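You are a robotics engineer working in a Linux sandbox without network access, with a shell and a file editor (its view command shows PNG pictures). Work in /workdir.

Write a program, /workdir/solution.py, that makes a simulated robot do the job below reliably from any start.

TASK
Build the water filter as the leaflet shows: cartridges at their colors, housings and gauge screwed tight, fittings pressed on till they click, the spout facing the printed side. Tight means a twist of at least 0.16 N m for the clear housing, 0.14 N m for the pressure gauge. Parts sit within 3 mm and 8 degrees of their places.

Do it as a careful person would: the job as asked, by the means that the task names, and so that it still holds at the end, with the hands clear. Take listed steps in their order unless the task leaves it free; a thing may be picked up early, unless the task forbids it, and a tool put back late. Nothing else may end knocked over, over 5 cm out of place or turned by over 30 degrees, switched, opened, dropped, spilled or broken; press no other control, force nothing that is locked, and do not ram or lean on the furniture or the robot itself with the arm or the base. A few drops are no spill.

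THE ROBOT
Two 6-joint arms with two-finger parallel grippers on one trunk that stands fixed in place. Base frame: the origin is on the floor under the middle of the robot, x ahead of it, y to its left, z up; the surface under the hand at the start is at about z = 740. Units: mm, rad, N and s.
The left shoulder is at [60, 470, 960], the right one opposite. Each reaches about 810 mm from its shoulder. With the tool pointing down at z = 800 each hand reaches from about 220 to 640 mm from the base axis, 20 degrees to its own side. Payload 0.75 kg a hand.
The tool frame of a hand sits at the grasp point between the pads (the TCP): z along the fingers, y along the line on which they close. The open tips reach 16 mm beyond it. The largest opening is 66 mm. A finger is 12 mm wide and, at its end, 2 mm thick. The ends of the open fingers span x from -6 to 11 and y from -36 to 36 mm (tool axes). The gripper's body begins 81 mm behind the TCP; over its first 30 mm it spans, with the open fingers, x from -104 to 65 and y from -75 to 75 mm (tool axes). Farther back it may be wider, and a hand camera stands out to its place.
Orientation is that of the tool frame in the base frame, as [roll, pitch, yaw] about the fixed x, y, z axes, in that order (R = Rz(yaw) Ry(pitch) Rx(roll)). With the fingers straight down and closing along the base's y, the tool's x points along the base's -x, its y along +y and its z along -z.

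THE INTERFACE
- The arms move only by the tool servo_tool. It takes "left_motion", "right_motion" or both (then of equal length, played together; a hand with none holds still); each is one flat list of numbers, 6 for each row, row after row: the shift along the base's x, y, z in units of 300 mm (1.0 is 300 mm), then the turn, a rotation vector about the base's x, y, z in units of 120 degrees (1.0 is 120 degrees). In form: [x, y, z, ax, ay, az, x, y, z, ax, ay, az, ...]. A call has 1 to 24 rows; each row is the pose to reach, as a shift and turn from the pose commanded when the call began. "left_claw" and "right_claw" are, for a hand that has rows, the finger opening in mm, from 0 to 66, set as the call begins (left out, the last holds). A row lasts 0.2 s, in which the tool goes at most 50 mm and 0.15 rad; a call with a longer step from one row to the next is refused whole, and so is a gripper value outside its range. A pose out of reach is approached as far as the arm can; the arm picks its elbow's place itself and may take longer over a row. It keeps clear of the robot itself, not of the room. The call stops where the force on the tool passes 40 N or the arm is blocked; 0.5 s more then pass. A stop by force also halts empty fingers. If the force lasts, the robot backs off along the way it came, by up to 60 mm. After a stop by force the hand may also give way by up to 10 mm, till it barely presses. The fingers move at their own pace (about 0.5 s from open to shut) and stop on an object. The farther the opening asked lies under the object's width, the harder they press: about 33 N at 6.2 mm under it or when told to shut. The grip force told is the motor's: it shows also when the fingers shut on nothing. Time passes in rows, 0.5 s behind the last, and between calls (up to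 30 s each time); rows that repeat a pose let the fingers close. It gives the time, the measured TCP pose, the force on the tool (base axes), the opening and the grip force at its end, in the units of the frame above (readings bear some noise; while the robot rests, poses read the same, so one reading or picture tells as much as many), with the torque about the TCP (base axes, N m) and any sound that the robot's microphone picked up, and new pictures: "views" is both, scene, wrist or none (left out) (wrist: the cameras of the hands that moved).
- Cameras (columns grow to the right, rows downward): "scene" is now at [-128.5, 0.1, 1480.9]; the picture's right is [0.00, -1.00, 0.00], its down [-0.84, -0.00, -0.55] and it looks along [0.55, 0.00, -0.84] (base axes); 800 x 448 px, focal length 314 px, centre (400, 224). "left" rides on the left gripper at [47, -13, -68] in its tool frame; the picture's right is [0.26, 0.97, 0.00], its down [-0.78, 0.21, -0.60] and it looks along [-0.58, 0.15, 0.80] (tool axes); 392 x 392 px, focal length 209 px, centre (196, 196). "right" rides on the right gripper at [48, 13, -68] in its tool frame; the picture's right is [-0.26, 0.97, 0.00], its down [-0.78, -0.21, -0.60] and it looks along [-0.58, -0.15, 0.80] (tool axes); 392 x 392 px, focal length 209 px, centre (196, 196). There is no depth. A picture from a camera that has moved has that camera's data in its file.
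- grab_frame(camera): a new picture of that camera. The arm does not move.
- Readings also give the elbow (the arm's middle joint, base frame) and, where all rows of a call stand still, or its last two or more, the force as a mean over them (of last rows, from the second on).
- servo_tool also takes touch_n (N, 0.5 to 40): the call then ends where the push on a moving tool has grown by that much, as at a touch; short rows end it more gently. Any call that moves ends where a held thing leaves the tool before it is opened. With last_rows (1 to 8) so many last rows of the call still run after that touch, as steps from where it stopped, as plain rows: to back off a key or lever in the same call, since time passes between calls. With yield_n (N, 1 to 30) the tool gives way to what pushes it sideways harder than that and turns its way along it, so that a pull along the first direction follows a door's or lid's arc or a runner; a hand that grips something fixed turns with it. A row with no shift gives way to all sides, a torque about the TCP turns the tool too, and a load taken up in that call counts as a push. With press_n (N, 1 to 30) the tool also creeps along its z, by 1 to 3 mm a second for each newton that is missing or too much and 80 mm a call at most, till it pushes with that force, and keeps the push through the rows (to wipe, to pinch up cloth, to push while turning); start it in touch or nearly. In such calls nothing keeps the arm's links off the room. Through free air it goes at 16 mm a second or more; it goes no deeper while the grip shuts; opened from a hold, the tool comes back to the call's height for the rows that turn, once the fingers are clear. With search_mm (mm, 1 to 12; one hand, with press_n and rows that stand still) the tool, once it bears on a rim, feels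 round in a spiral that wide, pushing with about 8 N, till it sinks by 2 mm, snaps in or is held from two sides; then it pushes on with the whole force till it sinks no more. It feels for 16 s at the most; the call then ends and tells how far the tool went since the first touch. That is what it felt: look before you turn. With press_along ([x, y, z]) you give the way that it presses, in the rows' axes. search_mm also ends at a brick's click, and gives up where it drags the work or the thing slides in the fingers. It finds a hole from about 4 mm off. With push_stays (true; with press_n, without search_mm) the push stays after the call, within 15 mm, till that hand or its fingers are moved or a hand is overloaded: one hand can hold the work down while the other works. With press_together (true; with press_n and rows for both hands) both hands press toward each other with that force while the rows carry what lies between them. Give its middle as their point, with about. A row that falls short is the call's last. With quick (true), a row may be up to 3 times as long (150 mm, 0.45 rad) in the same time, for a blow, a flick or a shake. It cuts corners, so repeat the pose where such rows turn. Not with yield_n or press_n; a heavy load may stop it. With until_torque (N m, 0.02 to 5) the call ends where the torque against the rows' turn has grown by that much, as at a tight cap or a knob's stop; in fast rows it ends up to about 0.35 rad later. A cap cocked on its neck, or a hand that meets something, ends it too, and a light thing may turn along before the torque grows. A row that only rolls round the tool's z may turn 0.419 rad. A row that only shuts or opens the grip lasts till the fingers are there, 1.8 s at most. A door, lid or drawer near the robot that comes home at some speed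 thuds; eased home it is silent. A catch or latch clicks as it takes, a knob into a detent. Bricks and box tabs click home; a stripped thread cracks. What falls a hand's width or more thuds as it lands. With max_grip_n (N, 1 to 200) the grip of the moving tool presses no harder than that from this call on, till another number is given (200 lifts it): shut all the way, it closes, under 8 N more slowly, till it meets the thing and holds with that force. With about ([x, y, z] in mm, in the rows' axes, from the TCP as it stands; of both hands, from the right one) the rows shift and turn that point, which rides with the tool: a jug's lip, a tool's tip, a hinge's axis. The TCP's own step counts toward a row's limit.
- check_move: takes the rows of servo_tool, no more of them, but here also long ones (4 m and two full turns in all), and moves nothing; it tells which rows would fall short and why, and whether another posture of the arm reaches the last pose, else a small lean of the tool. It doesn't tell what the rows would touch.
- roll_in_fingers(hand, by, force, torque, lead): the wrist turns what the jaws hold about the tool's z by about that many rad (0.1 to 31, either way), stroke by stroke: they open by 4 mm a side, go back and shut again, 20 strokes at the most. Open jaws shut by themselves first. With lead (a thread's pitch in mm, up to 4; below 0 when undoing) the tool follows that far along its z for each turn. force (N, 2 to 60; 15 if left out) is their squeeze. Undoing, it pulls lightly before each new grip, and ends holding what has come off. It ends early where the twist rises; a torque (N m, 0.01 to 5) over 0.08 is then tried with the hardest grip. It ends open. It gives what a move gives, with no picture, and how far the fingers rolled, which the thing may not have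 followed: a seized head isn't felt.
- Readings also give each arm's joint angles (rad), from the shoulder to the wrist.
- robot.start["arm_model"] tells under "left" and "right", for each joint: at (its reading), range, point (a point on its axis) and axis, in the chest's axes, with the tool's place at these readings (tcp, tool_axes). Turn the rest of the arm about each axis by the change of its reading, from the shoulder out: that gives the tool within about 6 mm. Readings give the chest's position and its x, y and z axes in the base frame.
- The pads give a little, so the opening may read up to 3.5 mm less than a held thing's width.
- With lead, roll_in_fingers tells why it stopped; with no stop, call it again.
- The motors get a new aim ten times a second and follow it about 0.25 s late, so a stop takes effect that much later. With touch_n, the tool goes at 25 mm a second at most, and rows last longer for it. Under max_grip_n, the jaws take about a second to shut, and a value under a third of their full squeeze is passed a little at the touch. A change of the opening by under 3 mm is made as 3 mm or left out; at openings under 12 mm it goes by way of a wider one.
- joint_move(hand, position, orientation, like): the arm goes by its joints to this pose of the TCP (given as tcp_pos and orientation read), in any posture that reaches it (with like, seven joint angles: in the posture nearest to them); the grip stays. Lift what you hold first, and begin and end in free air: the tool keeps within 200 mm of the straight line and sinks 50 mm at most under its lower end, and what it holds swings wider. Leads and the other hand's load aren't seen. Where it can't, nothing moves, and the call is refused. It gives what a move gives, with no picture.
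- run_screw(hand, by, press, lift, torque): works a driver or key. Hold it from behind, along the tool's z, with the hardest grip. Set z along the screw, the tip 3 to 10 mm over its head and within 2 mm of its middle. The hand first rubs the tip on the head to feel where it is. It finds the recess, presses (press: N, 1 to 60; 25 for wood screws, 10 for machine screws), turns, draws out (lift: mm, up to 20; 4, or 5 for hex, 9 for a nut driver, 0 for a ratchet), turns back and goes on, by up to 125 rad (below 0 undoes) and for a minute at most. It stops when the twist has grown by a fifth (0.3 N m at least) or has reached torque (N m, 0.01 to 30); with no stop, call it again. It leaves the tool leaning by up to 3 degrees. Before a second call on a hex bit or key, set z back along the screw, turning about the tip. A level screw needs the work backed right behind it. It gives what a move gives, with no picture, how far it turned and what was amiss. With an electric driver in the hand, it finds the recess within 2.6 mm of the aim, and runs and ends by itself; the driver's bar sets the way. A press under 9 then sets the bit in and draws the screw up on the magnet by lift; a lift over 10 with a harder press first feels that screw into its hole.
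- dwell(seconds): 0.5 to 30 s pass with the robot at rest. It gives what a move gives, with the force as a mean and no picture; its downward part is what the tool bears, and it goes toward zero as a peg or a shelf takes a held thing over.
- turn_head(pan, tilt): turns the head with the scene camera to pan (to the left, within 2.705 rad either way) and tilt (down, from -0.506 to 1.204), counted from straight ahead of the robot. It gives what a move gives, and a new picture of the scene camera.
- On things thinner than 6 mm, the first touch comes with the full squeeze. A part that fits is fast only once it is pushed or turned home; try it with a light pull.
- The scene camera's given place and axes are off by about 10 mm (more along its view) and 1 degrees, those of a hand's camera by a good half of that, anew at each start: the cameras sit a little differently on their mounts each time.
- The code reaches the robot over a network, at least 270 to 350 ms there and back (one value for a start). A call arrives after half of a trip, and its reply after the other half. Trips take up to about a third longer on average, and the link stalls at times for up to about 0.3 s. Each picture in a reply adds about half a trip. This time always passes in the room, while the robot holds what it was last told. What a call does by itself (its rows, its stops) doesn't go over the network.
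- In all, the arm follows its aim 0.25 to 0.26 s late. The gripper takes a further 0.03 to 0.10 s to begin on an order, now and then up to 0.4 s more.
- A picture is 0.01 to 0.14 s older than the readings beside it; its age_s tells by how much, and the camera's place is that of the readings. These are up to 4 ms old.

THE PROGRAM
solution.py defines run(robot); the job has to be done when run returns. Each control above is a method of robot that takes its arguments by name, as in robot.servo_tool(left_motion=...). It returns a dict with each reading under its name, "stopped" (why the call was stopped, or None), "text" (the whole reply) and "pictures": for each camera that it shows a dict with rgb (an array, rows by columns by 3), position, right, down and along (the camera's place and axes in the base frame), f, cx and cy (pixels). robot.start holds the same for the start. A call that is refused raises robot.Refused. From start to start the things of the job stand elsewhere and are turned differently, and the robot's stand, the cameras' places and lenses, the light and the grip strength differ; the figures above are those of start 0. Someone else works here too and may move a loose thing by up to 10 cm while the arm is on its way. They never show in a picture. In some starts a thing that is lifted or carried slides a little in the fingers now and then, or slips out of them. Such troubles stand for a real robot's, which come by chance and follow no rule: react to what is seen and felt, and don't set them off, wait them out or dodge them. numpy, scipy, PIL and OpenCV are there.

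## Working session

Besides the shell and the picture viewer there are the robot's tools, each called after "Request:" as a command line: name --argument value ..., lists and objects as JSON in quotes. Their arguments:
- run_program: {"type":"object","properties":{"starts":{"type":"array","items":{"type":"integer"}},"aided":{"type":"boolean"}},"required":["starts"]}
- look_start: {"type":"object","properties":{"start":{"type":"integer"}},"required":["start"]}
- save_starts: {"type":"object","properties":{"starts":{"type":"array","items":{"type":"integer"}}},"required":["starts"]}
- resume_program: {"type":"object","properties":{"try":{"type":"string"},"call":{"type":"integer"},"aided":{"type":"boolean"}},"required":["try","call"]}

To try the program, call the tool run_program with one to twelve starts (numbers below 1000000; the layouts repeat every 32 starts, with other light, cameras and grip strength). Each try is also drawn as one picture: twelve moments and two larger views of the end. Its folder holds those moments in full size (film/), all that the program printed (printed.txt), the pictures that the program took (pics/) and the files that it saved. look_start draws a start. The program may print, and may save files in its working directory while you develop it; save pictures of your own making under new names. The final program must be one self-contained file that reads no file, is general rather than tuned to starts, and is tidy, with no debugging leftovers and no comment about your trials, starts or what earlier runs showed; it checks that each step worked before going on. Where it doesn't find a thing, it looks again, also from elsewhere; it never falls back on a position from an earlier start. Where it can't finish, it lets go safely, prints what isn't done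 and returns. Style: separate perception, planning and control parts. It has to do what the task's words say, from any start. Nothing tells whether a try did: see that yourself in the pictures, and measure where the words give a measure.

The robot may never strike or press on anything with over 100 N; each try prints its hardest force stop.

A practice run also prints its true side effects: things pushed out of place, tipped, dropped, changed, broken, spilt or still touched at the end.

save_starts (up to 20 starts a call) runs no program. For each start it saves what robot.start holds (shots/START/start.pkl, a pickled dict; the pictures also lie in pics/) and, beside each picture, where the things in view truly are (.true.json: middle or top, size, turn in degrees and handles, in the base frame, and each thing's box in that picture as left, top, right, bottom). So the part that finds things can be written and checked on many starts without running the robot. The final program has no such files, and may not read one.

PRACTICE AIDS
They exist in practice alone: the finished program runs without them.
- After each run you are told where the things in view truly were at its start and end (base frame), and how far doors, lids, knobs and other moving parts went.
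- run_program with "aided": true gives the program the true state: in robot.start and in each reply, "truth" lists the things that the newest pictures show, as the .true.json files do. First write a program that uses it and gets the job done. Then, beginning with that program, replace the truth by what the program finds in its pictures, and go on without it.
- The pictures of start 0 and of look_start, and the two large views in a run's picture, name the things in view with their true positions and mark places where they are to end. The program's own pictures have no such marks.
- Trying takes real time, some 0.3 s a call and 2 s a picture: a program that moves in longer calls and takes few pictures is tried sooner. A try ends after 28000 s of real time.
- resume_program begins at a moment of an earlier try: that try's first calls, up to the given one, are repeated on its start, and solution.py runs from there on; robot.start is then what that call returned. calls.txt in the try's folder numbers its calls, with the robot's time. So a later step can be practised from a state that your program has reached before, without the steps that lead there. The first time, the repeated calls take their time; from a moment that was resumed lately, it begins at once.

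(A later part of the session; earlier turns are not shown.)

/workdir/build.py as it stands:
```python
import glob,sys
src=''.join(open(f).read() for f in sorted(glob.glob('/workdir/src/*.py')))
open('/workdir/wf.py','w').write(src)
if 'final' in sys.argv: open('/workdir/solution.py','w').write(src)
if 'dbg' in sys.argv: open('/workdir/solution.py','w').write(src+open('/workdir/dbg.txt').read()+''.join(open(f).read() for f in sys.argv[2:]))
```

```bash
cd /workdir && cat dv.py && grep -n "gauge" runs/039_start45/t.txt | head -30 && sed -n 1,353p src/20_view.py
```

```text
import os,pickle,glob,time,sys
os.system('python3 /workdir/build.py')
from wf import *
np.set_printoptions(precision=2,suppress=True,linewidth=170)
def data(s): return pickle.load(open(glob.glob(f'/workdir/runs/02[34]_start{s}/log.pkl')[0],'rb'))
def campose(p): return frame(np.array([p['right'],p['down'],p['along']]).T,p['position'])
def tr(L,name): return [t for t in L[2]['o']['truth'] if t['name']==name]
def draw(view,items,z=2,rot=False,txt=''):
    "items: (solids,T,others)"
    im=cv2.resize(view.image[:,:,::-1].clip(0,255).astype(np.uint8),None,fx=z,fy=z,interpolation=cv2.INTER_CUBIC)
    for solids,T,oth in items:
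        P,px,n,st=view.outline(solids,T,oth)
        if not len(P): continue
        d,c=view.edge_offsets(px,n,st,2.5)
        for p,g in zip(px,(abs(d)<1)&(c>.2)): cv2.circle(im,tuple(int(round(v)) for v in (p+.5)*z-.5),1 if z>1.4 else 0,(0,255,0) if g else (0,0,255),-1)
    if rot: im=im[::-1,::-1].copy()
    cv2.putText(im,txt,(4,14),0,.45,(0,255,255)); return im
def sheet(ims,cols,out='/workdir/v/a.png'):
    ims=list(ims)
    while len(ims)%cols: ims.append(np.zeros_like(ims[0]))
    cv2.imwrite(out,np.vstack([np.hstack(ims[i:i+cols]) for i in range(0,len(ims),cols)]))
def getcal(s):
    cal=Calibration.__new__(Calibration); cal.state,cal.covariance,cal.mounts=pickle.load(open('/workdir/cals.pkl','rb'))[s]; return cal
def sview(cal,L):
    p=L[2]['o']['pictures']['scene']; v=View(p,cal.scene_camera(p))
    v.wood=np.median(v.colours[v.mask([(box((350,700),(-450,450),(739,740),'wood'),np.eye(4))])],0); return v
def restore(st):
    W=World.__new__(World); c=W.calibration=Calibration.__new__(Calibration); c.state,c.covariance,c.mounts=st['cal']
    W.table=Thing(TABLE,st['table']); W.leaflet=Thing(LEAFLET,st['leaflet']); W.base=Thing(BASE,st['base']); W.refuted=[]; W.wood=st['wood']; W.tumbled=st.get('tumbled',False)
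    W.parts=[Thing(k,*p) for k,p in zip(PARTS,st['parts'])]; return W
def rundir(r): return glob.glob('/workdir/runs/%s'%(r if '_' in str(r) else '%03d_*'%int(r)))[0]
def pic(r,n):
    o,st=pickle.load(open(rundir(r)+'/p%03d.pkl'%n,'rb')); W=restore(st); return W,W.view(o,list(o['pictures'])[0]),o
def snap(r,n):
    st,pl,a=pickle.load(open(rundir(r)+'/s%d.pkl'%n,'rb')); W=restore(st); P=leaflet_steps()
    for p,(i,*f) in zip(P,pl): p.part,p.fixed,p.seen=None if i is None else W.parts[i],bool(f[0] and p.fixing),f[-1]
    return W,P
def park(h): return PARKED[h]

def wrapped(angle): return (angle + np.pi) % (2 * np.pi) - np.pi
def crop(v,items,centre,half=40,z=5,txt=''):
    im=draw(v,items,z); p=((v.pixel(np.asarray(centre,float))+.5)*z).astype(int); h=half*z
    im=cv2.copyMakeBorder(im,h,h,h,h,0); p=p.clip(0,np.array(im.shape[1::-1])-2*h)
    c=im[p[1]:p[1]+2*h,p[0]:p[0]+2*h].copy()
    if v.size[0]<500: c=c[::-1,::-1].copy()
    cv2.putText(c,txt,(2,12),0,.42,(0,255,255)); return c
def truths(o,kind): return [t for t in o['truth'] if t['name']=={'blue cap':'blue centering cap','spout':'chrome spout'}.get(kind.name,kind.name)]
14:    refine p13 pressure gauge r25 ok share 0.90 n47 [ 480.6 -297.3] rest 0 est-true [0.9 0.6 0.2] tilt 0/0
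109:    refine p51 pressure gauge r2 ok share 0.95 n89 [ 478.8 -297.2] rest 0 est-true [ 0.2 -0.4  0.2] tilt 0/0
129:STEP pressure gauge    [401 p56 943s]
131:    refine p58 pressure gauge r1 FAIL share 0.00 n0 [ 478.8 -297.2] rest 0 notruth
132:    refine p58 pressure gauge r60 FAIL share 0.00 n0 [ 478.8 -297.2] rest 0 notruth
133:    refine p59 pressure gauge r25 FAIL share 0.00 n0 [ 478.8 -297.2] rest 0 notruth
134:!! Mishap: the pressure gauge is not where it was [410 p59 961s]
135:STEP pressure gauge    [415 p59 965s]
137:    discover p60 [('pressure gauge', [406.0, -264.0])]
138:    refine p61 pressure gauge r25 FAIL share 0.00 n0 [ 406.3 -263.5] rest 0 est-true [ 0.3 -1.4  0.2] tilt 0/0
139:    discover p61 [('pressure gauge', None)]
141:    discover p62 [('pressure gauge', None)]
142:    discover p63 [('pressure gauge', None)]
143:    discover p64 [('pressure gauge', None)]
144:    discover p65 [('pressure gauge', None)]
145:    discover p66 [('pressure gauge', None)]
146:    discover p67 [('pressure gauge', None)]
147:    discover p68 [('pressure gauge', None)]
148:    discover p69 [('pressure gauge', None)]
149:  STOCK missing ['pressure gauge'] [441 p69 1010s]
150:!! Mishap: no pressure gauge is in sight [441 p69 1010s]
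151:STEP pressure gauge    [447 p69 1018s]
153:    discover p70 [('pressure gauge', [406.0, -264.0])]
154:    refine p72 pressure gauge r25 ok share 1.00 n13 [ 407.  -262.4] rest 0 est-true [ 1.  -0.2  0.2] tilt 0/0
155:    identify pressure gauge True 0 [453 p72 1032s]
156:    refine p73 pressure gauge r2 ok share 0.97 n61 [ 406.7 -262.7] rest 0 est-true [ 0.7 -0.6  0.2] tilt 0/0
157:  pick pressure gauge right cost 5.5 grasp 19 w 40.09653789473088 lean 0>0 to [295. -90.] rest 0 [456 p73 1039s]
158:    refine p74 pressure gauge r5 ok share 0.87 n88 [ 406.6 -262.7] rest 0 est-true [ 0.6 -0.6  0.2] tilt 0/0
161:    held p75 pressure gauge share 0.88 n105 [ 0.3  0.  -1.6  0.1  0.5 -0. ] est-true [ 0.3 -0.2 -0.7] tilt 0/1
163:STEP pressure gauge    [481 p75 1079s]


# ====================================================================================== perception

# Each material's colour next to that of the table: mean and deviation of (log brightness, red - blue, green excess).
MATERIALS = {
    'wood': ((-0.05, 0.0, 0.0), (0.25, 0.07, 0.025)),
    'white': ((0.70, -0.44, 0.01), (0.22, 0.08, 0.03)),
    'grey': ((0.20, -0.52, 0.0), (0.28, 0.08, 0.03)),
    'black': ((-0.72, -0.34, 0.0), (0.30, 0.12, 0.04)),
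    'blue': ((-0.05, -1.35, -0.04), (0.25, 0.25, 0.06)),
    'red': ((-0.35, 0.55, -0.40), (0.35, 0.18, 0.09)),
    'green': ((-0.25, -0.73, 0.48), (0.33, 0.17, 0.11)),
    'orange': ((0.10, 0.78, 0.06), (0.35, 0.16, 0.06)),
    'brass': ((-0.15, 0.50, 0.22), (0.40, 0.25, 0.08)),
    'gleam': ((0.30, -0.32, 0.02), (0.35, 0.12, 0.03)),
    'mirror': ((0.25, -0.30, 0.02), (0.40, 0.13, 0.03)),
    'clear': ((0.20, -0.36, 0.01), (0.20, 0.09, 0.03)),
}
GLARING = ('white', 'gleam', 'mirror')
COLOUR_AXES = np.array([[1 / 3, 1, -0.5], [1 / 3, 0, 1], [1 / 3, -1, -0.5]], np.float32)
EDGE_WEIGHTS = np.array([0.7, 0.8, 0.9], np.float32)
NEAR_PLANE = 10.0


def colour_of(rgb):
    return np.log(np.asarray(rgb, np.float32) + 12) @ COLOUR_AXES


@dataclass
class Fit:
    """A pose found from an outline, its covariance (own axes), and how much of the outline was really there."""
    pose: np.ndarray
    covariance: np.ndarray
    share: float
    points: int


class View:
    """One picture. `locate` gives its camera's pose; `screens` are (solid, pose) pairs of the robot that may show."""

    def __init__(self, picture, locate, screens):
        self.image = cv2.GaussianBlur(np.asarray(picture['rgb'], np.float32), (0, 0), 0.6)
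        self.size = np.array(self.image.shape[1::-1])
        self.focal, self.centre = picture['f'], np.array([picture['cx'], picture['cy']]) - 0.5
        self.locate, self.camera = locate, locate()
        self._screens = [(solid, self.local(T)) for solid, T in screens]
        self.wood = None
        self.cover, self.known = np.ones(self.image.shape[:2], np.float32), {}
        self._likeness = {}

    @property
    def screens(self):
        return [(solid, self.camera @ T) for solid, T in self._screens]

    def local(self, T):
        return inverse(self.camera) @ T

    def project(self, local_points):
        return local_points[..., :2] / np.maximum(local_points[..., 2:], 1e-6) * self.focal + self.centre

    def pixel(self, points):
        return self.project(carry(inverse(self.camera), points))

    def rays(self, pixels):
        return np.concatenate([(pixels - self.centre) / self.focal, np.ones(pixels.shape[:-1] + (1,))], -1)

    def on_plane(self, pixels, z):
        rays = self.rays(np.asarray(pixels, float)) @ self.camera[:3, :3].T
        return self.camera[:3, 3] + rays * ((z - self.camera[2, 3]) / np.minimum(rays[..., 2:], -1e-3))

    def contains(self, pixels, border=0):
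        return ((pixels >= border) & (pixels <= self.size - 1 - border)).all(-1)

    def contour(self, solid, local_pose):
        """The corners of a solid's silhouette in order: in the camera's frame and in pixels."""
        points = carry(local_pose, solid.vertices)
        front = points[:, 2] >= NEAR_PLANE
        if not front.any():
            return None
        if not front.all():
            a, b = points[front][:, None], points[~front][None]
            cuts = a + (b - a) * (a[..., 2:] - NEAR_PLANE) / (a[..., 2:] - b[..., 2:])
            points = np.vstack([points[front], cuts.reshape(-1, 3)])
        pixels = self.project(points)
        order = cv2.convexHull(pixels.astype(np.float32), returnPoints=False)[:, 0]
        return points[order], pixels[order]

    # ---- regions: which pixels look like a material, and where a shape matches them

    def paint(self, canvas, solid, local_pose, value, shrink=1, corner=(0, 0)):
        contour = self.contour(solid, local_pose)
        if contour is not None:
            pixels = (contour[1] + 0.5) / shrink - 0.5 - corner
            cv2.fillConvexPoly(canvas, (pixels.clip(-3e4, 3e4) * 16).round().astype(np.int32), value, shift=4)

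    def mask(self, pieces, margin=0):
        canvas = np.zeros(self.cover.shape, np.uint8)
        for solid, T in pieces:
            self.paint(canvas, solid, self.local(T), 1)
        return cv2.dilate(canvas, np.ones((2 * margin + 1,) * 2, np.uint8)) > 0

    def ignore(self, mask):
        self.restore(self.cover * ~mask, self.known)

    def discount(self, pieces):
        """Where these pieces show, their own materials are no news."""
        self.restore(self.cover, {material: self.mask([piece for piece in pieces if piece[0].material == material], 2)
                                  for material in MATERIALS})

    def restore(self, cover, known=None):
        self.cover, self.known = cover, known or {}
        self._likeness = {key: value for key, value in self._likeness.items() if key[1] is None}

    @cached_property
    def colours(self):
        return colour_of(self.image)

    def density(self, material):
        mean, deviation = np.array(MATERIALS[material], np.float32)
        off = (self.colours - self.wood - mean) / deviation
        if material in GLARING:
            off[..., 0] = np.minimum(off[..., 0], 0.5)
        return (1 + (off ** 2).sum(-1) / 12) ** -7.5

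    def likeness(self, material, shrink=None):
        """How surely each pixel shows the material; when shrunk, ignored pixels count as nothing."""
        key = material, shrink
        if key not in self._likeness:
            if key == ('any', None):
                self._likeness[key] = np.ones_like(self.cover)
            elif shrink is None:
                own = self.density(material)
                self._likeness[key] = own / (own + (material != 'wood') * self.density('wood') + 0.02)
            else:
                news = np.where(self.known.get(material, False), 0, self.likeness(material) * self.cover)
                self._likeness[key] = cv2.resize(news, None, fx=1 / shrink, fy=1 / shrink, interpolation=cv2.INTER_AREA)
        return self._likeness[key]

    def match(self, solids, T, reach):
        """Slides the shape by up to `reach` pixels; gives the best score (1 is perfect) and the pixel shift."""
        local = self.local(T)
        corners = carry(local, np.vstack([solid.vertices for solid in solids]))
        pixels = self.project(corners).clip(-60, self.size + 60)
        extent = np.ptp(pixels, axis=0)
        if corners[:, 2].min() < NEAR_PLANE or extent.min() < 1:
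            return -1.0, np.zeros(2)
        shrink = 2 ** int(np.clip(np.log2(np.sqrt(extent.prod()) / 28), 0, 3))
        corner = np.floor(pixels.min(0) / shrink).astype(int) - 4
        width, height = (extent / shrink).astype(int) + 10
        materials = sorted({solid.material for solid in solids})
        labels = np.zeros((2 * height, 2 * width), np.uint8)
        centres = carry(T, np.array([solid.vertices.mean(0) for solid in solids]))
        for k in np.lexsort((-length(centres - self.camera[:3, 3]), np.round(centres[:, 2] / 3))):
            self.paint(labels, solids[k], local, materials.index(solids[k].material) + 1, shrink / 2, 2 * corner)
        steps = int(reach / shrink) + 1
        window = (int(width + 2 * steps), int(height + 2 * steps))
        shift = np.array([[1, 0, steps - corner[0]], [0, 1, steps - corner[1]]], float)

        def correlate(image, template):
            small = cv2.resize(4 * template.astype(np.float32), (width, height), interpolation=cv2.INTER_AREA)
            return cv2.matchTemplate(cv2.warpAffine(image, shift, window, flags=cv2.INTER_NEAREST), small, cv2.TM_CCORR)

        scores, whole = 0.0, np.zeros(labels.shape)
        for k, material in enumerate(materials, 1):
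            inside = (labels == k).astype(np.uint8)
            if material != 'mask' and inside.any():
                around = cv2.dilate(inside, np.ones((11, 11), np.uint8)) * (labels == 0)
                weight = np.sqrt(inside.sum())
                scores += correlate(self.likeness(material, shrink),
                                    inside / weight - around * weight / max(around.sum(), 5 * weight))
                whole += inside / weight
        if not whole.any():
            return -1.0, np.zeros(2)
        scores /= 0.2 * whole.sum() + 0.8 * np.maximum(correlate(self.likeness('any', shrink), whole), 0.4 * whole.sum())
        _, best, _, place = cv2.minMaxLoc(scores)
        return best, (np.array(place) - steps) * shrink

    def slide(self, kind, rest, spot, reach):
        """Best match of a thing resting near `spot`: its score and its spot."""
        score, shift = self.match(kind.look(rest), spot @ kind.rests[rest], reach)
        middle = carry(spot @ kind.rests[rest], kind.middle)
        return score, pose(*(self.on_plane(self.pixel(middle) + shift, middle[2]) - middle)) @ spot

    def search(self, kind, centre, radius, yaws=None, tumbled=False, allowed=lambda point: True):
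        """The best places for a thing on the table within `radius` of `centre`: (score, rest, spot)."""
        gap = 0.17 * length(self.camera[:3, 3] - (*centre, TABLE_Z))
        steps = np.arange(-round(radius / gap), round(radius / gap) + 1) * gap
        points = np.array([(centre[0] + dx, centre[1] + dy, TABLE_Z) for dx, dy in product(steps, steps)
                           if np.hypot(dx, dy) <= radius + gap / 2])
        evidence = cv2.dilate(sum(cv2.blur(self.likeness(material, 1), (3, 3)) for material in
                                  {solid.material for solid in kind.solids} - {'mask'}), np.ones((65, 65), np.uint8))
        found = []
        for point, pixel in zip(points, self.pixel(points)):
            if self.contains(pixel, -25) and evidence[tuple(pixel.clip(0, self.size - 1).astype(int)[::-1])] > 0.4:
                reach = self.focal * min(radius, 0.6 * gap) / length(self.camera[:3, 3] - point)
                for rest in range(len(kind.rests) if tumbled else kind.usual):
                    for yaw in kind.yaws(kind.rests[rest]) if yaws is None else yaws:
                        found.append((*self.slide(kind, rest, on_table(*point[:2], yaw), reach), rest))
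        found.sort(key=lambda item: -item[0])
        best = []
        for _, spot, rest in found:
            crowd = sum(length(spot[:2, 3] - other[:2, 3]) < 20 for _, _, other in best)
            if crowd < 4 and len(best) < 24 and length(spot[:2, 3] - centre) < radius + 15 and allowed(spot[:3, 3]):
                score, spot = self.slide(kind, rest, spot, 3)
                best.append((score, rest, spot))
        return sorted(best, key=lambda item: -item[0])

    # ---- edges: the exact pose of a shape from its outline

    def first_hits(self, pieces, pixels):
        """For each pixel the index of the nearest of the pieces (solid, local pose), or -1."""
        rays = self.rays(pixels)
        depth, index = np.full(len(rays), np.inf), np.full(len(rays), -1)
        for k, (solid, T) in enumerate(pieces):
            points = carry(T, solid.vertices)
            flat = points[:, :2] / np.maximum(points[:, 2:], 1e-3)
            near = np.flatnonzero(((rays[:, :2] >= flat.min(0)) & (rays[:, :2] <= flat.max(0))).all(1))
            if len(near):
                normals = solid.planes[:, :3] @ T[:3, :3].T
                slope = rays[near] @ normals.T + 1e-12
                crossing = (normals @ T[:3, 3] - solid.planes[:, 3]) / slope
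                entry = np.where(slope < 0, crossing, 0).max(1)
                hit = (entry < np.where(slope > 0, crossing, np.inf).min(1)) & (entry < depth[near])
                depth[near[hit]], index[near[hit]] = entry[hit], k
        return index

    @staticmethod
    def is_opaque(solid, local_pose):
        """A clear tube mirrors when it is seen at a grazing angle."""
        if solid.material != 'clear':
            return True
        sight, axis = carry(local_pose, solid.vertices.mean(0)), local_pose[:3, :3] @ solid.axis
        return abs(sight @ axis) > 0.8 * length(sight)

    def outline(self, solids, T, others):
        """Visible outline points: in the thing's frame, in pixels, their normals and the colour step across them.

        At the edge of a mirror the step is not known beforehand (NaN).
        """
        local = self.local(T)
        pieces = [(solid, local) for solid in solids if self.is_opaque(solid, local)]
        samples = [(np.zeros(0, int), np.zeros((0, 3)), np.zeros((0, 2)), np.zeros((0, 2)))]
        for k, (solid, _) in enumerate(pieces):
            contour = self.contour(solid, local) if solid.sharp else None
            if contour is None:
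                continue
            corners, pixels = contour
            sides = np.roll(pixels, -1, 0) - pixels
            lengths = length(sides) + 1e-9
            ends = np.cumsum(lengths)
            along = np.arange(1.2, ends[-1], 2.5)
            i = np.searchsorted(ends, along)
            share = (1 - (ends[i] - along) / lengths[i])[:, None]
            a, b = corners[i], np.roll(corners, -1, 0)[i]
            points = ((1 - share) * a / a[:, 2:] + share * b / b[:, 2:]) / ((1 - share) / a[:, 2:] + share / b[:, 2:])
            sample = (np.full(len(i), k), points, pixels[i] + share * sides[i], sides[i, ::-1] * (1, -1) / lengths[i, None])
            samples.append([column[self.contains(sample[2], 4)] for column in sample])
        owner, points, pixels, normals = map(np.concatenate, zip(*samples))
        pieces += [(solid, self.local(place)) for solid, place in others if self.is_opaque(solid, self.local(place))]
        hits = self.first_hits(pieces, np.vstack([pixels + normals * step for step in (-2, -0.7, 0.7, 3)])).reshape(4, -1)
        names = np.array([solid.material for solid, _ in pieces] + ['white' if solids[0].material == 'wood' else 'wood'])
        names = np.where(names == 'clear', 'mirror', names)
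        colours = np.array([MATERIALS.get(name, MATERIALS['wood'])[0] for name in names]) * EDGE_WEIGHTS
        step = colours[hits[2]] - colours[hits[1]]
        mirror = (names[hits[1]] == 'mirror') & (names[hits[2]] != 'mirror')
        good = ((hits[1] == owner) & ((length(step) > 0.15) | mirror) & (names[hits[::2]] == names[hits[1::2]]).all(0)
                & (names[hits] != 'mask').all(0))
        step[mirror] = np.nan
        return carry(inverse(local), points[good]), pixels[good], normals[good], step[good]

    def edge_offsets(self, pixels, normals, steps, reach):
        """How far along each normal the expected colour step really lies, and how clear it is."""
        offsets = np.arange(-reach - 2, reach + 2.01, 0.5)
        grid = pixels[:, None] + normals[:, None] * offsets[:, None]
        grids = [(grid + side * (normals[:, ::-1] * (-1, 1))[:, None]).astype(np.float32) for side in (-1, 0, 1)]
        rgb = sum(cv2.remap(self.image, g[..., 0], g[..., 1], cv2.INTER_LINEAR, borderMode=cv2.BORDER_REPLICATE)
                  for g in grids) / 3
        colours = colour_of(rgb) * EDGE_WEIGHTS
        change, offsets = colours[:, 4:] - colours[:, :-4], offsets[2:-2]
        size = np.nan_to_num(length(steps), nan=0.45)[:, None]
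        wanted = np.where(np.isnan(steps[:, :1]), length(change), np.einsum('nsc,nc->ns', change, steps / size))
        clarity = (wanted - 0.5 * np.sqrt(np.maximum((change ** 2).sum(2) - wanted ** 2, 0))) / size
        peak = (wanted[:, 1:-1] >= wanted[:, 2:]) & (wanted[:, 1:-1] > wanted[:, :-2])
        merit = peak * clarity[:, 1:-1].clip(0, 0.5) * np.exp(-0.8 * (offsets[1:-1] / reach) ** 2)
        rows, best = np.arange(len(pixels)), merit.argmax(1) + 1
        around = rgb[rows[:, None], best[:, None] + np.arange(-1, 6)]
        rise = np.diff(np.einsum('nsc,nc->ns', around, around[:, -1] - around[:, 0])).clip(0) ** 2 + 1e-6
        return (offsets[best] + rise @ np.arange(-1.25, 1.3, 0.5) / rise.sum(1),
                ((clarity[rows, best] * (merit[rows, best - 1] > 0) - 0.06) / 0.2).clip(0, 1))

    def evidence(self, solids, T, others, reach):
        """For each outline point: how it shifts across the outline with the pose, where the edge is, and how clear."""
        points, pixels, normals, steps = self.outline(solids, T, others)
        if len(points) < 6:
            return np.zeros((0, 6)), np.zeros(0), np.zeros(0)
        local = self.local(T)
        seen = carry(local, points)
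        pull = (self.focal / seen[:, 2:] * np.c_[normals, -(normals * seen[:, :2]).sum(1) / seen[:, 2]]) @ local[:3, :3]
        return np.c_[pull, np.cross(points, pull)], *self.edge_offsets(pixels, normals, steps, reach)

    def fit(self, solids, expected, covariance, others=(), **options):
        return fit_outline([(self, others)], solids, expected, covariance, **options)


def fit_outline(sights, solids, expected, covariance, start=None, reaches=(8, 5, 3, 2.5), tries=1, enough=0.88):
    """Fits the outline of solids, given their expected pose and its covariance in their own axes.

    `sights` are views, each with the other pieces that may show in it. While too little of the outline is met, the fit
    starts anew from a jittered pose.
    """
    best, dice = None, np.random.default_rng(0)
    start = expected if start is None else start
    jitter = np.linalg.inv(np.linalg.inv(covariance) + np.linalg.inv(spread(6, 4)))
    for attempt in range(tries):
        offset = dice.multivariate_normal(np.zeros(6), jitter) * (attempt > 0)
        fit = converge(sights, solids, expected, covariance, start @ twist(offset), reaches)
        if best is None or fit.share > best.share:
            best = fit
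        if best.share >= enough:
            break
    return best


def converge(sights, solids, expected, covariance, T, reaches):
    prior = np.linalg.inv(covariance)
    for reach in reaches:
        J, offsets, clarity = map(np.concatenate, zip(*(view.evidence(solids, T, others, reach) for view, others in sights)))
        if not len(J):
            return Fit(expected, covariance, 0.0, 0)
        error, move = between(expected, T), np.zeros(6)
        for scale in np.geomspace(reach, max(reach / 5, 0.6), 6):
            weights = clarity / (1 + ((offsets - J @ move) / scale) ** 2) ** 2 / max(scale, 1) ** 2
            information = J.T @ (J * weights[:, None]) + prior
            move = np.linalg.solve(information, J.T @ (weights * offsets) - prior @ error)
        T = T @ twist(move)
    good = (np.abs(offsets - J @ move) < 1) & (clarity > 0.2)
    return Fit(T, np.linalg.inv(information), good.mean(), int(good.sum()))


def match_in_space(views, solids, T, middle, reach):
    """Slides a shape by up to `reach` mm in each view; gives its score and its pose where the lines of sight meet."""
    centre, across, scores = carry(T, middle), [], []
    origins = np.array([view.camera[:3, 3] for view in views])
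    for view, origin in zip(views, origins):
        score, shift = view.match(solids, T, view.focal * reach / length(centre - origin))
        ray = view.camera[:3, :3] @ view.rays(view.pixel(centre) + shift)
        across.append(np.eye(3) - np.outer(ray, ray) / (ray @ ray))
        scores.append(score)
    across = np.array(across)
    step = np.linalg.solve(across.sum(0) + 0.002 * np.eye(3), np.einsum('vij,vj->i', across, origins - centre))
    miss = length(np.einsum('vij,vj->vi', across, origins - centre - step)).mean()
    return np.mean(scores) - miss / 40, pose(*step) @ T
```

```bash
cd /workdir && cat src/32_planner.py
```

```text
MOST_WRIST_BEND = 2.12


@dataclass
class Move:
    """One pick and place. `turn` picks one of the part's poses that are alike; `rest` is None if it goes on the base."""
    hand: str
    grasp: Grasp
    turn: np.ndarray
    target: np.ndarray
    rest: int
    cost: float


@dataclass
class Clearing:
    """An area that a part is to be put out of, marked by pieces, and the pose that the base is going to have."""
    pieces: list
    base: np.ndarray


def built(base, places):
    """The pieces of a base at this pose that carries the parts of these places."""
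    return [(solid, base) for solid in BASE.solids] + [
        (solid, base @ place.mount(place.lodge)) for place in places for solid in place.kind.solids]


class Planner:
    """Chooses hands, grasps, resting spots and ways. `restlessness` blurs the costs, so that what failed is not repeated."""
    REGRASP_COST = 2.5

    def __init__(self, world):
        self.world, self.calibration = world, world.calibration
        self.dice, self.restlessness = np.random.default_rng(0), 0.0

    def relief(self, *without):
        return Relief(self.world.pieces(without))

    def pose_costs(self, hand, T, opening, relief, rise=25.0, lean_weight=1.0):
        """The cost of working with the tool at each pose, which is entered from `rise` above."""
        flat = T.reshape(-1, 4, 4)
        costs = np.where(lean(flat) < 95 * DEG, lean_weight * (lean(flat) / 0.8) ** 2 + (flat[:, 2, 1] / 0.4) ** 2, np.inf)
        for height, back in ((0, 0), (rise, 0), (4, HOVER)):
            alive = np.flatnonzero(np.isfinite(costs))
            costs[alive] += posture_cost(self.calibration.joints(hand, raised(backed(flat[alive], back), height))) / 3
        alive = np.flatnonzero(np.isfinite(costs))
        costs[alive] += np.array([np.inf, 1.2, 0.5, 0])[relief.room(flat[alive], opening)]
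        costs += self.restlessness * (self.dice.random() + self.dice.random(len(costs)))
        return costs.reshape(T.shape[:-2])

    def grasp_costs(self, kind, poses, relief, skew=0.0, **options):
        """Costs for part poses of any shape, with two more axes: hand and grasp."""
        return np.stack([np.stack([self.pose_costs(hand, swivelled(poses @ grasp.tool, skew), grasp.opening, relief, **options)
                                   for grasp in grasps_of(kind)], -1) for hand in HANDS], -2)

    def pick_costs(self, thing, relief):
        """The grasp costs of a loose part, and how much askew the fingers have to close on it if they can't do so squarely."""
        poses = raised(thing.pose, 3.0 * (thing.rest is None)) @ thing.kind.turns
        for skews in ([0.0], [-20 * DEG, 20 * DEG]):
            best = min(((self.grasp_costs(thing.kind, poses, relief, skew), skew) for skew in skews), key=lambda item: item[0].min())
            if np.isfinite(best[0]).any():
                break
        return best

    def free_spots(self, kind, rest, relief):
        """Spots on the table with room for a part, spread out and at all turns, and the cost of their crowding."""
        outline = carry(kind.rests[rest], kind.vertices).astype(np.float32)
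        outline = outline[ConvexHull(outline[:, :2]).vertices]
        outline = np.linspace(outline, np.roll(outline, 1, 0), 4, endpoint=False).reshape(-1, 3)
        outline = outline[np.unique(np.round(outline[:, :2] / 15), axis=0, return_index=True)[1]]
        grid = np.array(list(product(np.arange(250, 680, 15.0), np.arange(-600, 601, 15.0))))
        gaps = cv2.distanceTransform((relief.heights == 0).astype(np.uint8), cv2.DIST_L2, 5) * relief.CELL
        spots, rooms = [], []
        for yaw in np.linspace(0, 2 * np.pi, 18 if len(kind.yaws(kind.rests[rest])) > 1 else 1, endpoint=False):
            points = carry(on_table(*grid.T, yaw), np.vstack([outline, outline / 2]))
            room = gaps[tuple(np.moveaxis(relief.cells(points), -1, 0))].min(1) * self.world.lies_on_table(points, 30).all(1)
            while room.max() > 22:
                x, y = grid[room.argmax()]
                spots.append(on_table(x, y, yaw))
                rooms.append(room.max())
                room[length(grid - (x, y)) < 0.25 * abs(y) + 35] = 0
        return np.reshape(spots, (-1, 4, 4)), (1 - np.array(rooms) / 70).clip(0)

    def resting_costs(self, kind, rest, relief):
        """Poses to put a part down in (spot, alike) and the costs of holding it there."""
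        spots, crowding = self.free_spots(kind, rest, relief)
        states = kind.alike(spots @ kind.rests[rest], 24 if rest == 0 else 4)
        wobble = 8.0 * (kind is SPOUT and rest == 0)
        return states, self.grasp_costs(kind, states, relief) + crowding.reshape(-1, 1, 1, 1) + wobble

    def transfer(self, thing, place, postures, clearing=None):
        """The first move of the cheapest way to get a part to its place, by way of the table where that is better.

        With a clearing, that move has to end on the table, outside of it. A part that has tumbled is set upright first.
        """
        kind, grasps, turns, around = thing.kind, grasps_of(thing.kind), thing.kind.turns, self.relief(thing)
        picks, skew = self.pick_costs(thing, around)
        if np.isinf(picks).all():
            return None
        for h, hand in enumerate(HANDS):
            q = self.calibration.joints(hand, thing.pose @ turns[:, None] @ np.array([grasp.tool for grasp in grasps]))
            picks[:, h] += 0.05 * np.nan_to_num(np.abs(q - postures[hand])[..., 3:].sum(-1))
        seats = kind.alike((clearing.base if clearing else self.world.base.pose) @ place.mount(place.release))
        inserts = self.grasp_costs(kind, seats, Relief([]) if clearing else around, lean_weight=4.0,
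                                   rise=place.entry - place.release + 20)
        inserts[..., [not grasp.final for grasp in grasps]] = np.inf
        usual = thing.rest in range(kind.usual)
        onward, by_table, tables = inserts.min(0), np.full(inserts.shape[1:], np.inf), []
        options = [(onward, seats[inserts.argmin(0)], None)] if usual and not (clearing or skew) else []
        relief = Relief(self.world.pieces([thing]) + clearing.pieces) if clearing else around
        for rest in range(kind.usual if usual else len(kind.rests)):
            if options and min((picks.min(0) + ends).min() for ends, _, _ in options) < (9 if rest else self.REGRASP_COST):
                break
            tables.append(self.resting_costs(kind, rest, relief))
            for table_rest, (states, costs) in [*enumerate(tables)] * 3:
                if len(states):
                    worth = (costs + (onward if table_rest < kind.usual else by_table)).min((1, 2, 3), keepdims=True)
                    puts = (costs + worth.clip(0, 30 if clearing else np.inf) + self.REGRASP_COST).reshape(-1, *onward.shape)
                    options.append((puts.min(0), states.reshape(-1, 4, 4)[puts.argmin(0)], table_rest))
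                    onward, by_table = np.minimum(onward, puts.min(0)), np.minimum(by_table, puts.min(0))
        totals = picks.min(0) + np.reshape([ends for ends, _, _ in options], (-1, *onward.shape))
        for k, h, g in np.argwhere(np.isfinite(totals))[np.argsort(totals[np.isfinite(totals)])[:20]]:
            _, targets, rest = options[k]
            hand, tool = HANDS[h], grasps[g].tool
            turn = inverse(thing.pose) @ swivelled(thing.pose @ turns[picks[:, h, g].argmin()] @ tool, skew) @ inverse(tool)
            over = raised(targets[h, g], 20 if rest is not None else place.entry - place.release + 15)
            if self.route(hand, *self.calibration.joints(hand, np.array([thing.pose @ turn, over]) @ tool), around,
                          grasps[g].width, carry(inverse(tool), kind.skin)) is not None:
                return Move(hand, grasps[g], turn, targets[h, g], rest, totals[k, h, g])
        return None

    def refuge(self, hand, start, thing, held, opening):
        """Where a hand can put down the part that it holds: its pose there and its rest; None if nowhere."""
        kind, relief, options = thing.kind, self.relief(thing), []
        for rest, resting in enumerate(kind.rests):
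            spots, crowding = self.free_spots(kind, rest, relief)
            states = kind.alike(spots @ resting)
            costs = self.pose_costs(hand, states @ inverse(held), opening, relief) + crowding[:, None]
            costs += 10 * (rest >= kind.usual)
            options += [(costs[k], states[k], rest) for k in zip(*np.nonzero(np.isfinite(costs)))]
        for _, target, rest in sorted(options, key=lambda item: item[0])[:20]:
            goal = self.calibration.joints(hand, raised(target, 20) @ inverse(held))
            if self.route(hand, start, goal, relief, opening, carry(held, kind.skin)) is not None:
                return target, rest
        return None

    def can_take(self, thing, relief):
        return np.isfinite(self.pick_costs(thing, relief)[0]).any()

    def hemmed_in(self, base, places):
        """The loose parts that the base, standing at this pose, would keep the hands from when their turn comes."""
        last = {place.kind: k for k, place in enumerate(places)}
        return [thing for thing in self.world.loose() if length(thing.pose[:2, 3] - base[:2, 3]) < 380
                and not self.can_take(thing, Relief(self.world.leaflet.pieces + built(base, places[:last[thing.kind]])))]

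    def obstacle(self, thing):
        """A loose part whose removal would let a hand get at the thing, or help to; None if there is none."""
        near = sorted((other for other in self.world.loose() if other is not thing),
                      key=lambda other: length(other.pose[:2, 3] - thing.pose[:2, 3]))[:6]
        for count in range(1, len(near) + 1):
            if self.can_take(thing, self.relief(thing, *near[:count])):
                return near[count - 1]
        return None

    def best_way(self, ways, opening, relief, **options):
        """Of ways (each a series of tool poses) the one that suits best: the hand and the way's number, or None."""
        costs = np.array([self.pose_costs(hand, ways, opening, relief, **options).sum(1) for hand in HANDS])
        h, k = np.unravel_index(costs.argmin(), costs.shape)
        return (HANDS[h], k) if np.isfinite(costs[h, k]) else None

    def screwing(self, head, opening, relief):
        """The hand, and the range of its last joint, to turn a part whose head is at this point (tool straight down)."""
        best = (0, None)
        for hand in HANDS:
            q = np.tile(self.calibration.joints(hand, pose(*head) @ rot_y(np.pi)), (31, 1))
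            q[:, 5] = np.linspace(-150, 150, 31) * DEG
            if np.isfinite(posture_cost(q[15])):
                free = relief.room(self.calibration.tool(hand, q), opening) > 0
                edges = np.flatnonzero(np.diff(np.r_[0, free, 0])).reshape(-1, 2)
                for first, end in edges[np.diff(edges)[:, 0] > 6]:
                    best = max(best, (end - first + 10 / (1 + posture_cost(q[15])), (hand, q[first, 5], q[end - 1, 5])),
                               key=lambda item: item[0])
        return best[1]

    # ---- ways

    def lifted(self, hand, q, height, radius):
        """Postures from q straight up by `height`, drawn in where the arm would get too stretched, then to `radius`."""
        T, shoulder = self.calibration.tool(hand, q), self.calibration.shoulder(hand)[:3, 3]
        wrist = T[:3, 3] - HAND_LENGTH * T[:3, 2] - shoulder
        rises = np.r_[np.arange(12, min(height, 40), 12), np.arange(45, height, 30), height]
        radii = np.minimum(length(wrist[:2]), np.sqrt(max(597, length(wrist)) ** 2 - (wrist[2] + rises) ** 2))
        rises, radii = np.r_[rises, height], np.r_[radii, min(radii[-1], radius)]
        shifts = np.outer(radii / length(wrist[:2]) - 1, wrist[:2])
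        way = np.vstack([q, self.calibration.joints(hand, pose(*shifts.T, rises) @ T)])
        way[:, 4] = way[:, 4].clip(None, max(q[4], MOST_WRIST_BEND))
        return way

    def route(self, hand, start, goal, relief, opening, load=None):
        """Postures that lead from start to goal over all things; `load` are points of a held part (tool frame)."""
        points = np.vstack([finger_points(round(opening)), BODY_POINTS] + ([] if load is None else [load]))
        lowest = [carry(self.calibration.tool(hand, q), points)[:, 2].min() for q in (start, goal)]
        far = length(forward(start)[:2, 3] - forward(goal)[:2, 3]) > 150
        heights = np.roll(np.arange(30, 280, 30), -3 * far)
        for margin, radius, cruise in product((25, 12), (600, 430, 300), TABLE_Z + heights):
            up, down = (self.lifted(hand, q, max(cruise - z, 0), radius) for q, z in zip((start, goal), lowest))
            across = np.linspace(up[-1], down[-1], 30)
            if not ((across > JOINT_LOW) & (across < JOINT_HIGH)).all() or np.vstack([up, down])[:, 4].min() < 0.25:
                continue
            ends = np.vstack([part for way in (up, down) for part in (np.linspace(way[-2], way[-1], 8), way[way[:, 4] == MOST_WRIST_BEND])])
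            if (relief.clear(carry(self.calibration.tool(hand, across), points), margin, margin).all()
                    and relief.clear(carry(self.calibration.tool(hand, ends), points), margin / 2).all()):
                way = np.vstack([up, up[-1:], down[-1:], down[::-1]])
                return way[np.r_[True, length(np.diff(way, axis=0)) > 1e-4]][1:]
        return None

    def lookout(self, hand, work, thing):
        """A posture near the working pose from which the hand's camera sees the thing well, from above."""
        best, mount, relief = (-np.inf, None), self.calibration.mount(hand), self.relief()
        points = carry(thing.pose, thing.kind.skin)
        top = max(points[:, 2].max(), TABLE_Z + thing.kind.height * (thing.doubt >= UNCONFIRMED))
        for swing, back, rise in product((0, 25, 50), (55, 90, 130), (0, 25, 50, 90)):
            T = raised(backed(work @ rot_y(-swing * DEG), back), rise)
            q = self.calibration.joints(hand, T)
            seen, sight = carry(inverse(T @ mount), points), points.mean(0) - (T @ mount)[:3, 3]
            above = carry(T, finger_points(MAX_OPENING))[:, 2].min() > top + 12
            if above and np.isfinite(posture_cost(q)) and relief.room(T[None], MAX_OPENING)[0] > 1:
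                score = (np.mean((np.abs(seen[:, :2]) < 0.85 * seen[:, 2:]).all(1)) - (back + rise + swing) / 600
                         + min(-sight[2] / length(sight), 0.85) + self.restlessness * self.dice.random() / 2)
                best = max(best, (score, q), key=lambda item: item[0])
        return best[1]

    def viewpoints(self, hand, point, relief, distances=(260, 420), count=1200):
        """Safe postures, high over the table, from which the hand's camera looks at a point."""
        dice, mount = np.random.default_rng(1), self.calibration.mount(hand)
        offset = point - SHOULDER[hand][:3, 3]
        T = (rot_z(np.arctan2(offset[1], offset[0]) + dice.uniform(-1, 1, count))
             @ rot_y(np.pi - dice.uniform(0, 0.9, count)) @ rot_z(dice.uniform(-2.8, 2.8, count)))
        sight = carry(T @ mount, (0, 0.22, 1)) - (T @ mount)[:, :3, 3]
        T = pose(*(point - sight * dice.uniform(*distances, (count, 1)) - (T @ mount)[:, :3, 3]).T) @ T
        q = self.calibration.joints(hand, T)
        points = carry(T, np.vstack([finger_points(MAX_OPENING), BODY_POINTS])[::3])
        return q[(posture_cost(q) < 1.5) & (sight[:, 2] < -0.65) & relief.clear(points, 40, 165)]

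    def outlooks(self, point, distance, slant=0.0, count=1):
        """Hands and postures that see a point from different sides, about that far off and that much from the vertical."""
        relief = self.relief()
        options = [(hand, q) for hand in HANDS for q in self.viewpoints(hand, point, relief, (0.8 * distance, 1.6 * distance))]
        if not options:
            return []
        rays = np.array([self.calibration.camera(hand, q)[:3, 3] for hand, q in options]) - point
        sights = rays / length(rays)[:, None]
        hidden = ~relief.clear(point + sights[:, None, None] * np.arange(15, 200, 5)[:, None, None], 4)
        costs = (np.abs(np.arccos(sights[:, 2]) - slant) + np.abs(length(rays) / distance - 1) + hidden.sum(1) / 5
                 + [length(SHOULDER[hand][:3, 3] - point) / 1000 for hand, _ in options]
                 + self.restlessness * self.dice.random(len(options)) / 2)
        chosen = []
        for _ in range(count):
            k = costs.argmin()
            chosen.append(options[k])
            costs += 3 * (1 - length(sights - sights[k]) / 0.8).clip(0)
        return chosen

    def calibration_postures(self, hand, relief, count):
        """Views of the base that together tell most about the arm's errors."""
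        candidates = self.viewpoints(hand, carry(self.calibration.base, (0, 0, PLATE_TOP)), relief)[:120]
        weights = [self.calibration.sensitivity(lambda: self.calibration.camera(hand, q)) / np.repeat((0.5, 0.003), 3)[:, None]
                   for q in candidates]
        covariance, chosen = np.diag(Calibration.PRIOR ** 2), []
        for _ in range(min(count, len(candidates))):
            k = np.argmax([np.linalg.det(np.eye(6) + A @ covariance @ A.T) for A in weights])
            A = weights[k]
            covariance = covariance - covariance @ A.T @ np.linalg.solve(np.eye(6) + A @ covariance @ A.T, A @ covariance)
            chosen.append(candidates[k])
        return sorted(chosen, key=lambda q: q[5])

    # ---- where the base should stand

    def base_costs(self, bases, places):
        """How hard the open steps would be with the base at each of these poses."""
        total = np.zeros(len(bases))
        for place in places:
            at = carry(bases, (*place.xy, 0))
            total += ((290 - at[:, 0]).clip(0) / 20) ** 2
            total += ((110 - np.abs(carry(inverse(self.world.leaflet.pose), at)[:, 0])).clip(0) / 40) ** 2
            if place.kind is SPOUT:
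                tools = [grasp.tool for grasp in grasps_of(SPOUT) if grasp.final and grasp.tool[1, 2] < -0.7]
                poses, relief = bases[:, None] @ place.mount(place.release) @ tools, Relief(self.world.leaflet.pieces)
                total += 2 * np.min([self.pose_costs(hand, poses, 56, relief, 40, 0) for hand in HANDS], (0, 2)).clip(0, 25)
                continue
            sources = [thing.pose[:2, 3] for thing in self.world.loose(place.kind)]
            upright = 520 if place.kind is HOUSING else 545
            limit = upright + {HOUSING: 42, GAUGE: 25}.get(place.kind, 130)
            costs = []
            for hand in HANDS:
                shoulder = SHOULDER[hand][:2, 3]
                reach = length(at[:, :2] - shoulder)
                relay = np.mean([np.clip((length(source - shoulder) - 580) / 60, 0, 2.5) for source in sources] or [0])
                costs.append(((reach - upright + 15).clip(0) / 60) ** 2 + relay * (1 if place.kind.usual == 1 else 0.4)
                             + (reach > limit) * (15 + (reach - limit) / 10))
            total += np.min(costs, 0)
        corners = carry(bases, [(x, y, 0) for x in (-150, 150) for y in (-68, 68)])
        return np.where((self.world.lies_on_table(corners, 12) & (corners[..., 0] > 215)).all(1), total, 1e4)

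    def base_drags(self, places):
        """Ways to drag the base to a better place: (poses on the way, parts that are in the way), best first."""
        base, shifts = self.calibration.base, np.arange(-260, 261, 20.0)
        steps = np.array(list(product(shifts, shifts, np.arange(-120, 121, 10) * DEG)))
        pivot = carry(base, (*POSTS[1], 0))

        def dragged(step):
            return pose(*pivot) @ pose(step[..., 0], step[..., 1]) @ rot_z(step[..., 2]) @ pose(*-pivot) @ base

        gains = min(self.base_costs(base[None], places)[0], 300) - self.base_costs(dragged(steps), places) - (
            3 + length(steps[:, :2]) / 100 + 1.5 * np.abs(steps[:, 2]))
        things = self.world.loose() + [self.world.leaflet]
        skins = [carry(thing.pose, thing.kind.skin) for thing in things]
        skins = [skin[skin[:, 2] < skin[:, 2].min() + 80][:, :3] for skin in skins]
        skins = [skin[np.unique(np.round(skin[:, :2] / 10), axis=0, return_index=True)[1]] for skin in skins]
        firsts = np.cumsum([0] + [len(skin) for skin in skins[:-1]])
        points = np.vstack(skins)
        needed = np.minimum(base_gaps(base[None], points)[0] - 3, 18)
        ranked = []
        for k in np.argsort(-gains)[:2500]:
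            if gains[k] <= max([0] + sorted(item[0] for item in ranked)[-40:-39]):
                break
            way = dragged(steps[k] * np.linspace(0, 1, 9)[:, None])
            hit = np.add.reduceat((base_gaps(way, points) < needed).any(0), firsts) > 0
            blockers = [thing for thing, flag in zip(things, hit) if flag]
            if not hit[-1] and gains[k] > 3 * len(blockers):
                ranked.append((gains[k] - 3 * len(blockers), way, blockers))
        return [item[1:] for item in sorted(ranked, key=lambda item: -item[0])[:40]]

    def base_grasp(self, way, without):
        """The hand and grasp to drag the base along these poses, or None."""
        grasps = grasps_of(BASE)
        tools = np.array([grasp.tool for grasp in grasps])
        here, around = self.relief(*without), self.relief(self.world.base, *without)
        costs = np.array([self.pose_costs(hand, way[0] @ tools, MAX_OPENING, here) for hand in HANDS])
        costs += np.abs(carry(tools, PAD)[:, 0]) / 40
        for h, hand in enumerate(HANDS):
            alive = np.flatnonzero(np.isfinite(costs[h]))
            poses = way[::2, None] @ tools[alive]
            q = np.nan_to_num(self.calibration.joints(hand, poses))
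            costs[h, alive] += self.pose_costs(hand, poses, MAX_OPENING, around).mean(0) + 6 * (1.05 - q[..., 2].min(0)).clip(0)
            costs[h, alive[(np.abs(np.diff(q, axis=0)) > 1).any((0, 2))]] = np.inf
        h, g = np.unravel_index(costs.argmin(), costs.shape)
        return (HANDS[h], grasps[g]) if np.isfinite(costs[h, g]) else None


def base_gaps(bases, points):
    """Distances of points from the base plate, for each of its poses."""
    beyond = np.abs(carry(inverse(bases), points)[..., :2]) - (150, 68)
    return length(beyond.clip(0)) + beyond.max(-1).clip(None, 0)
```

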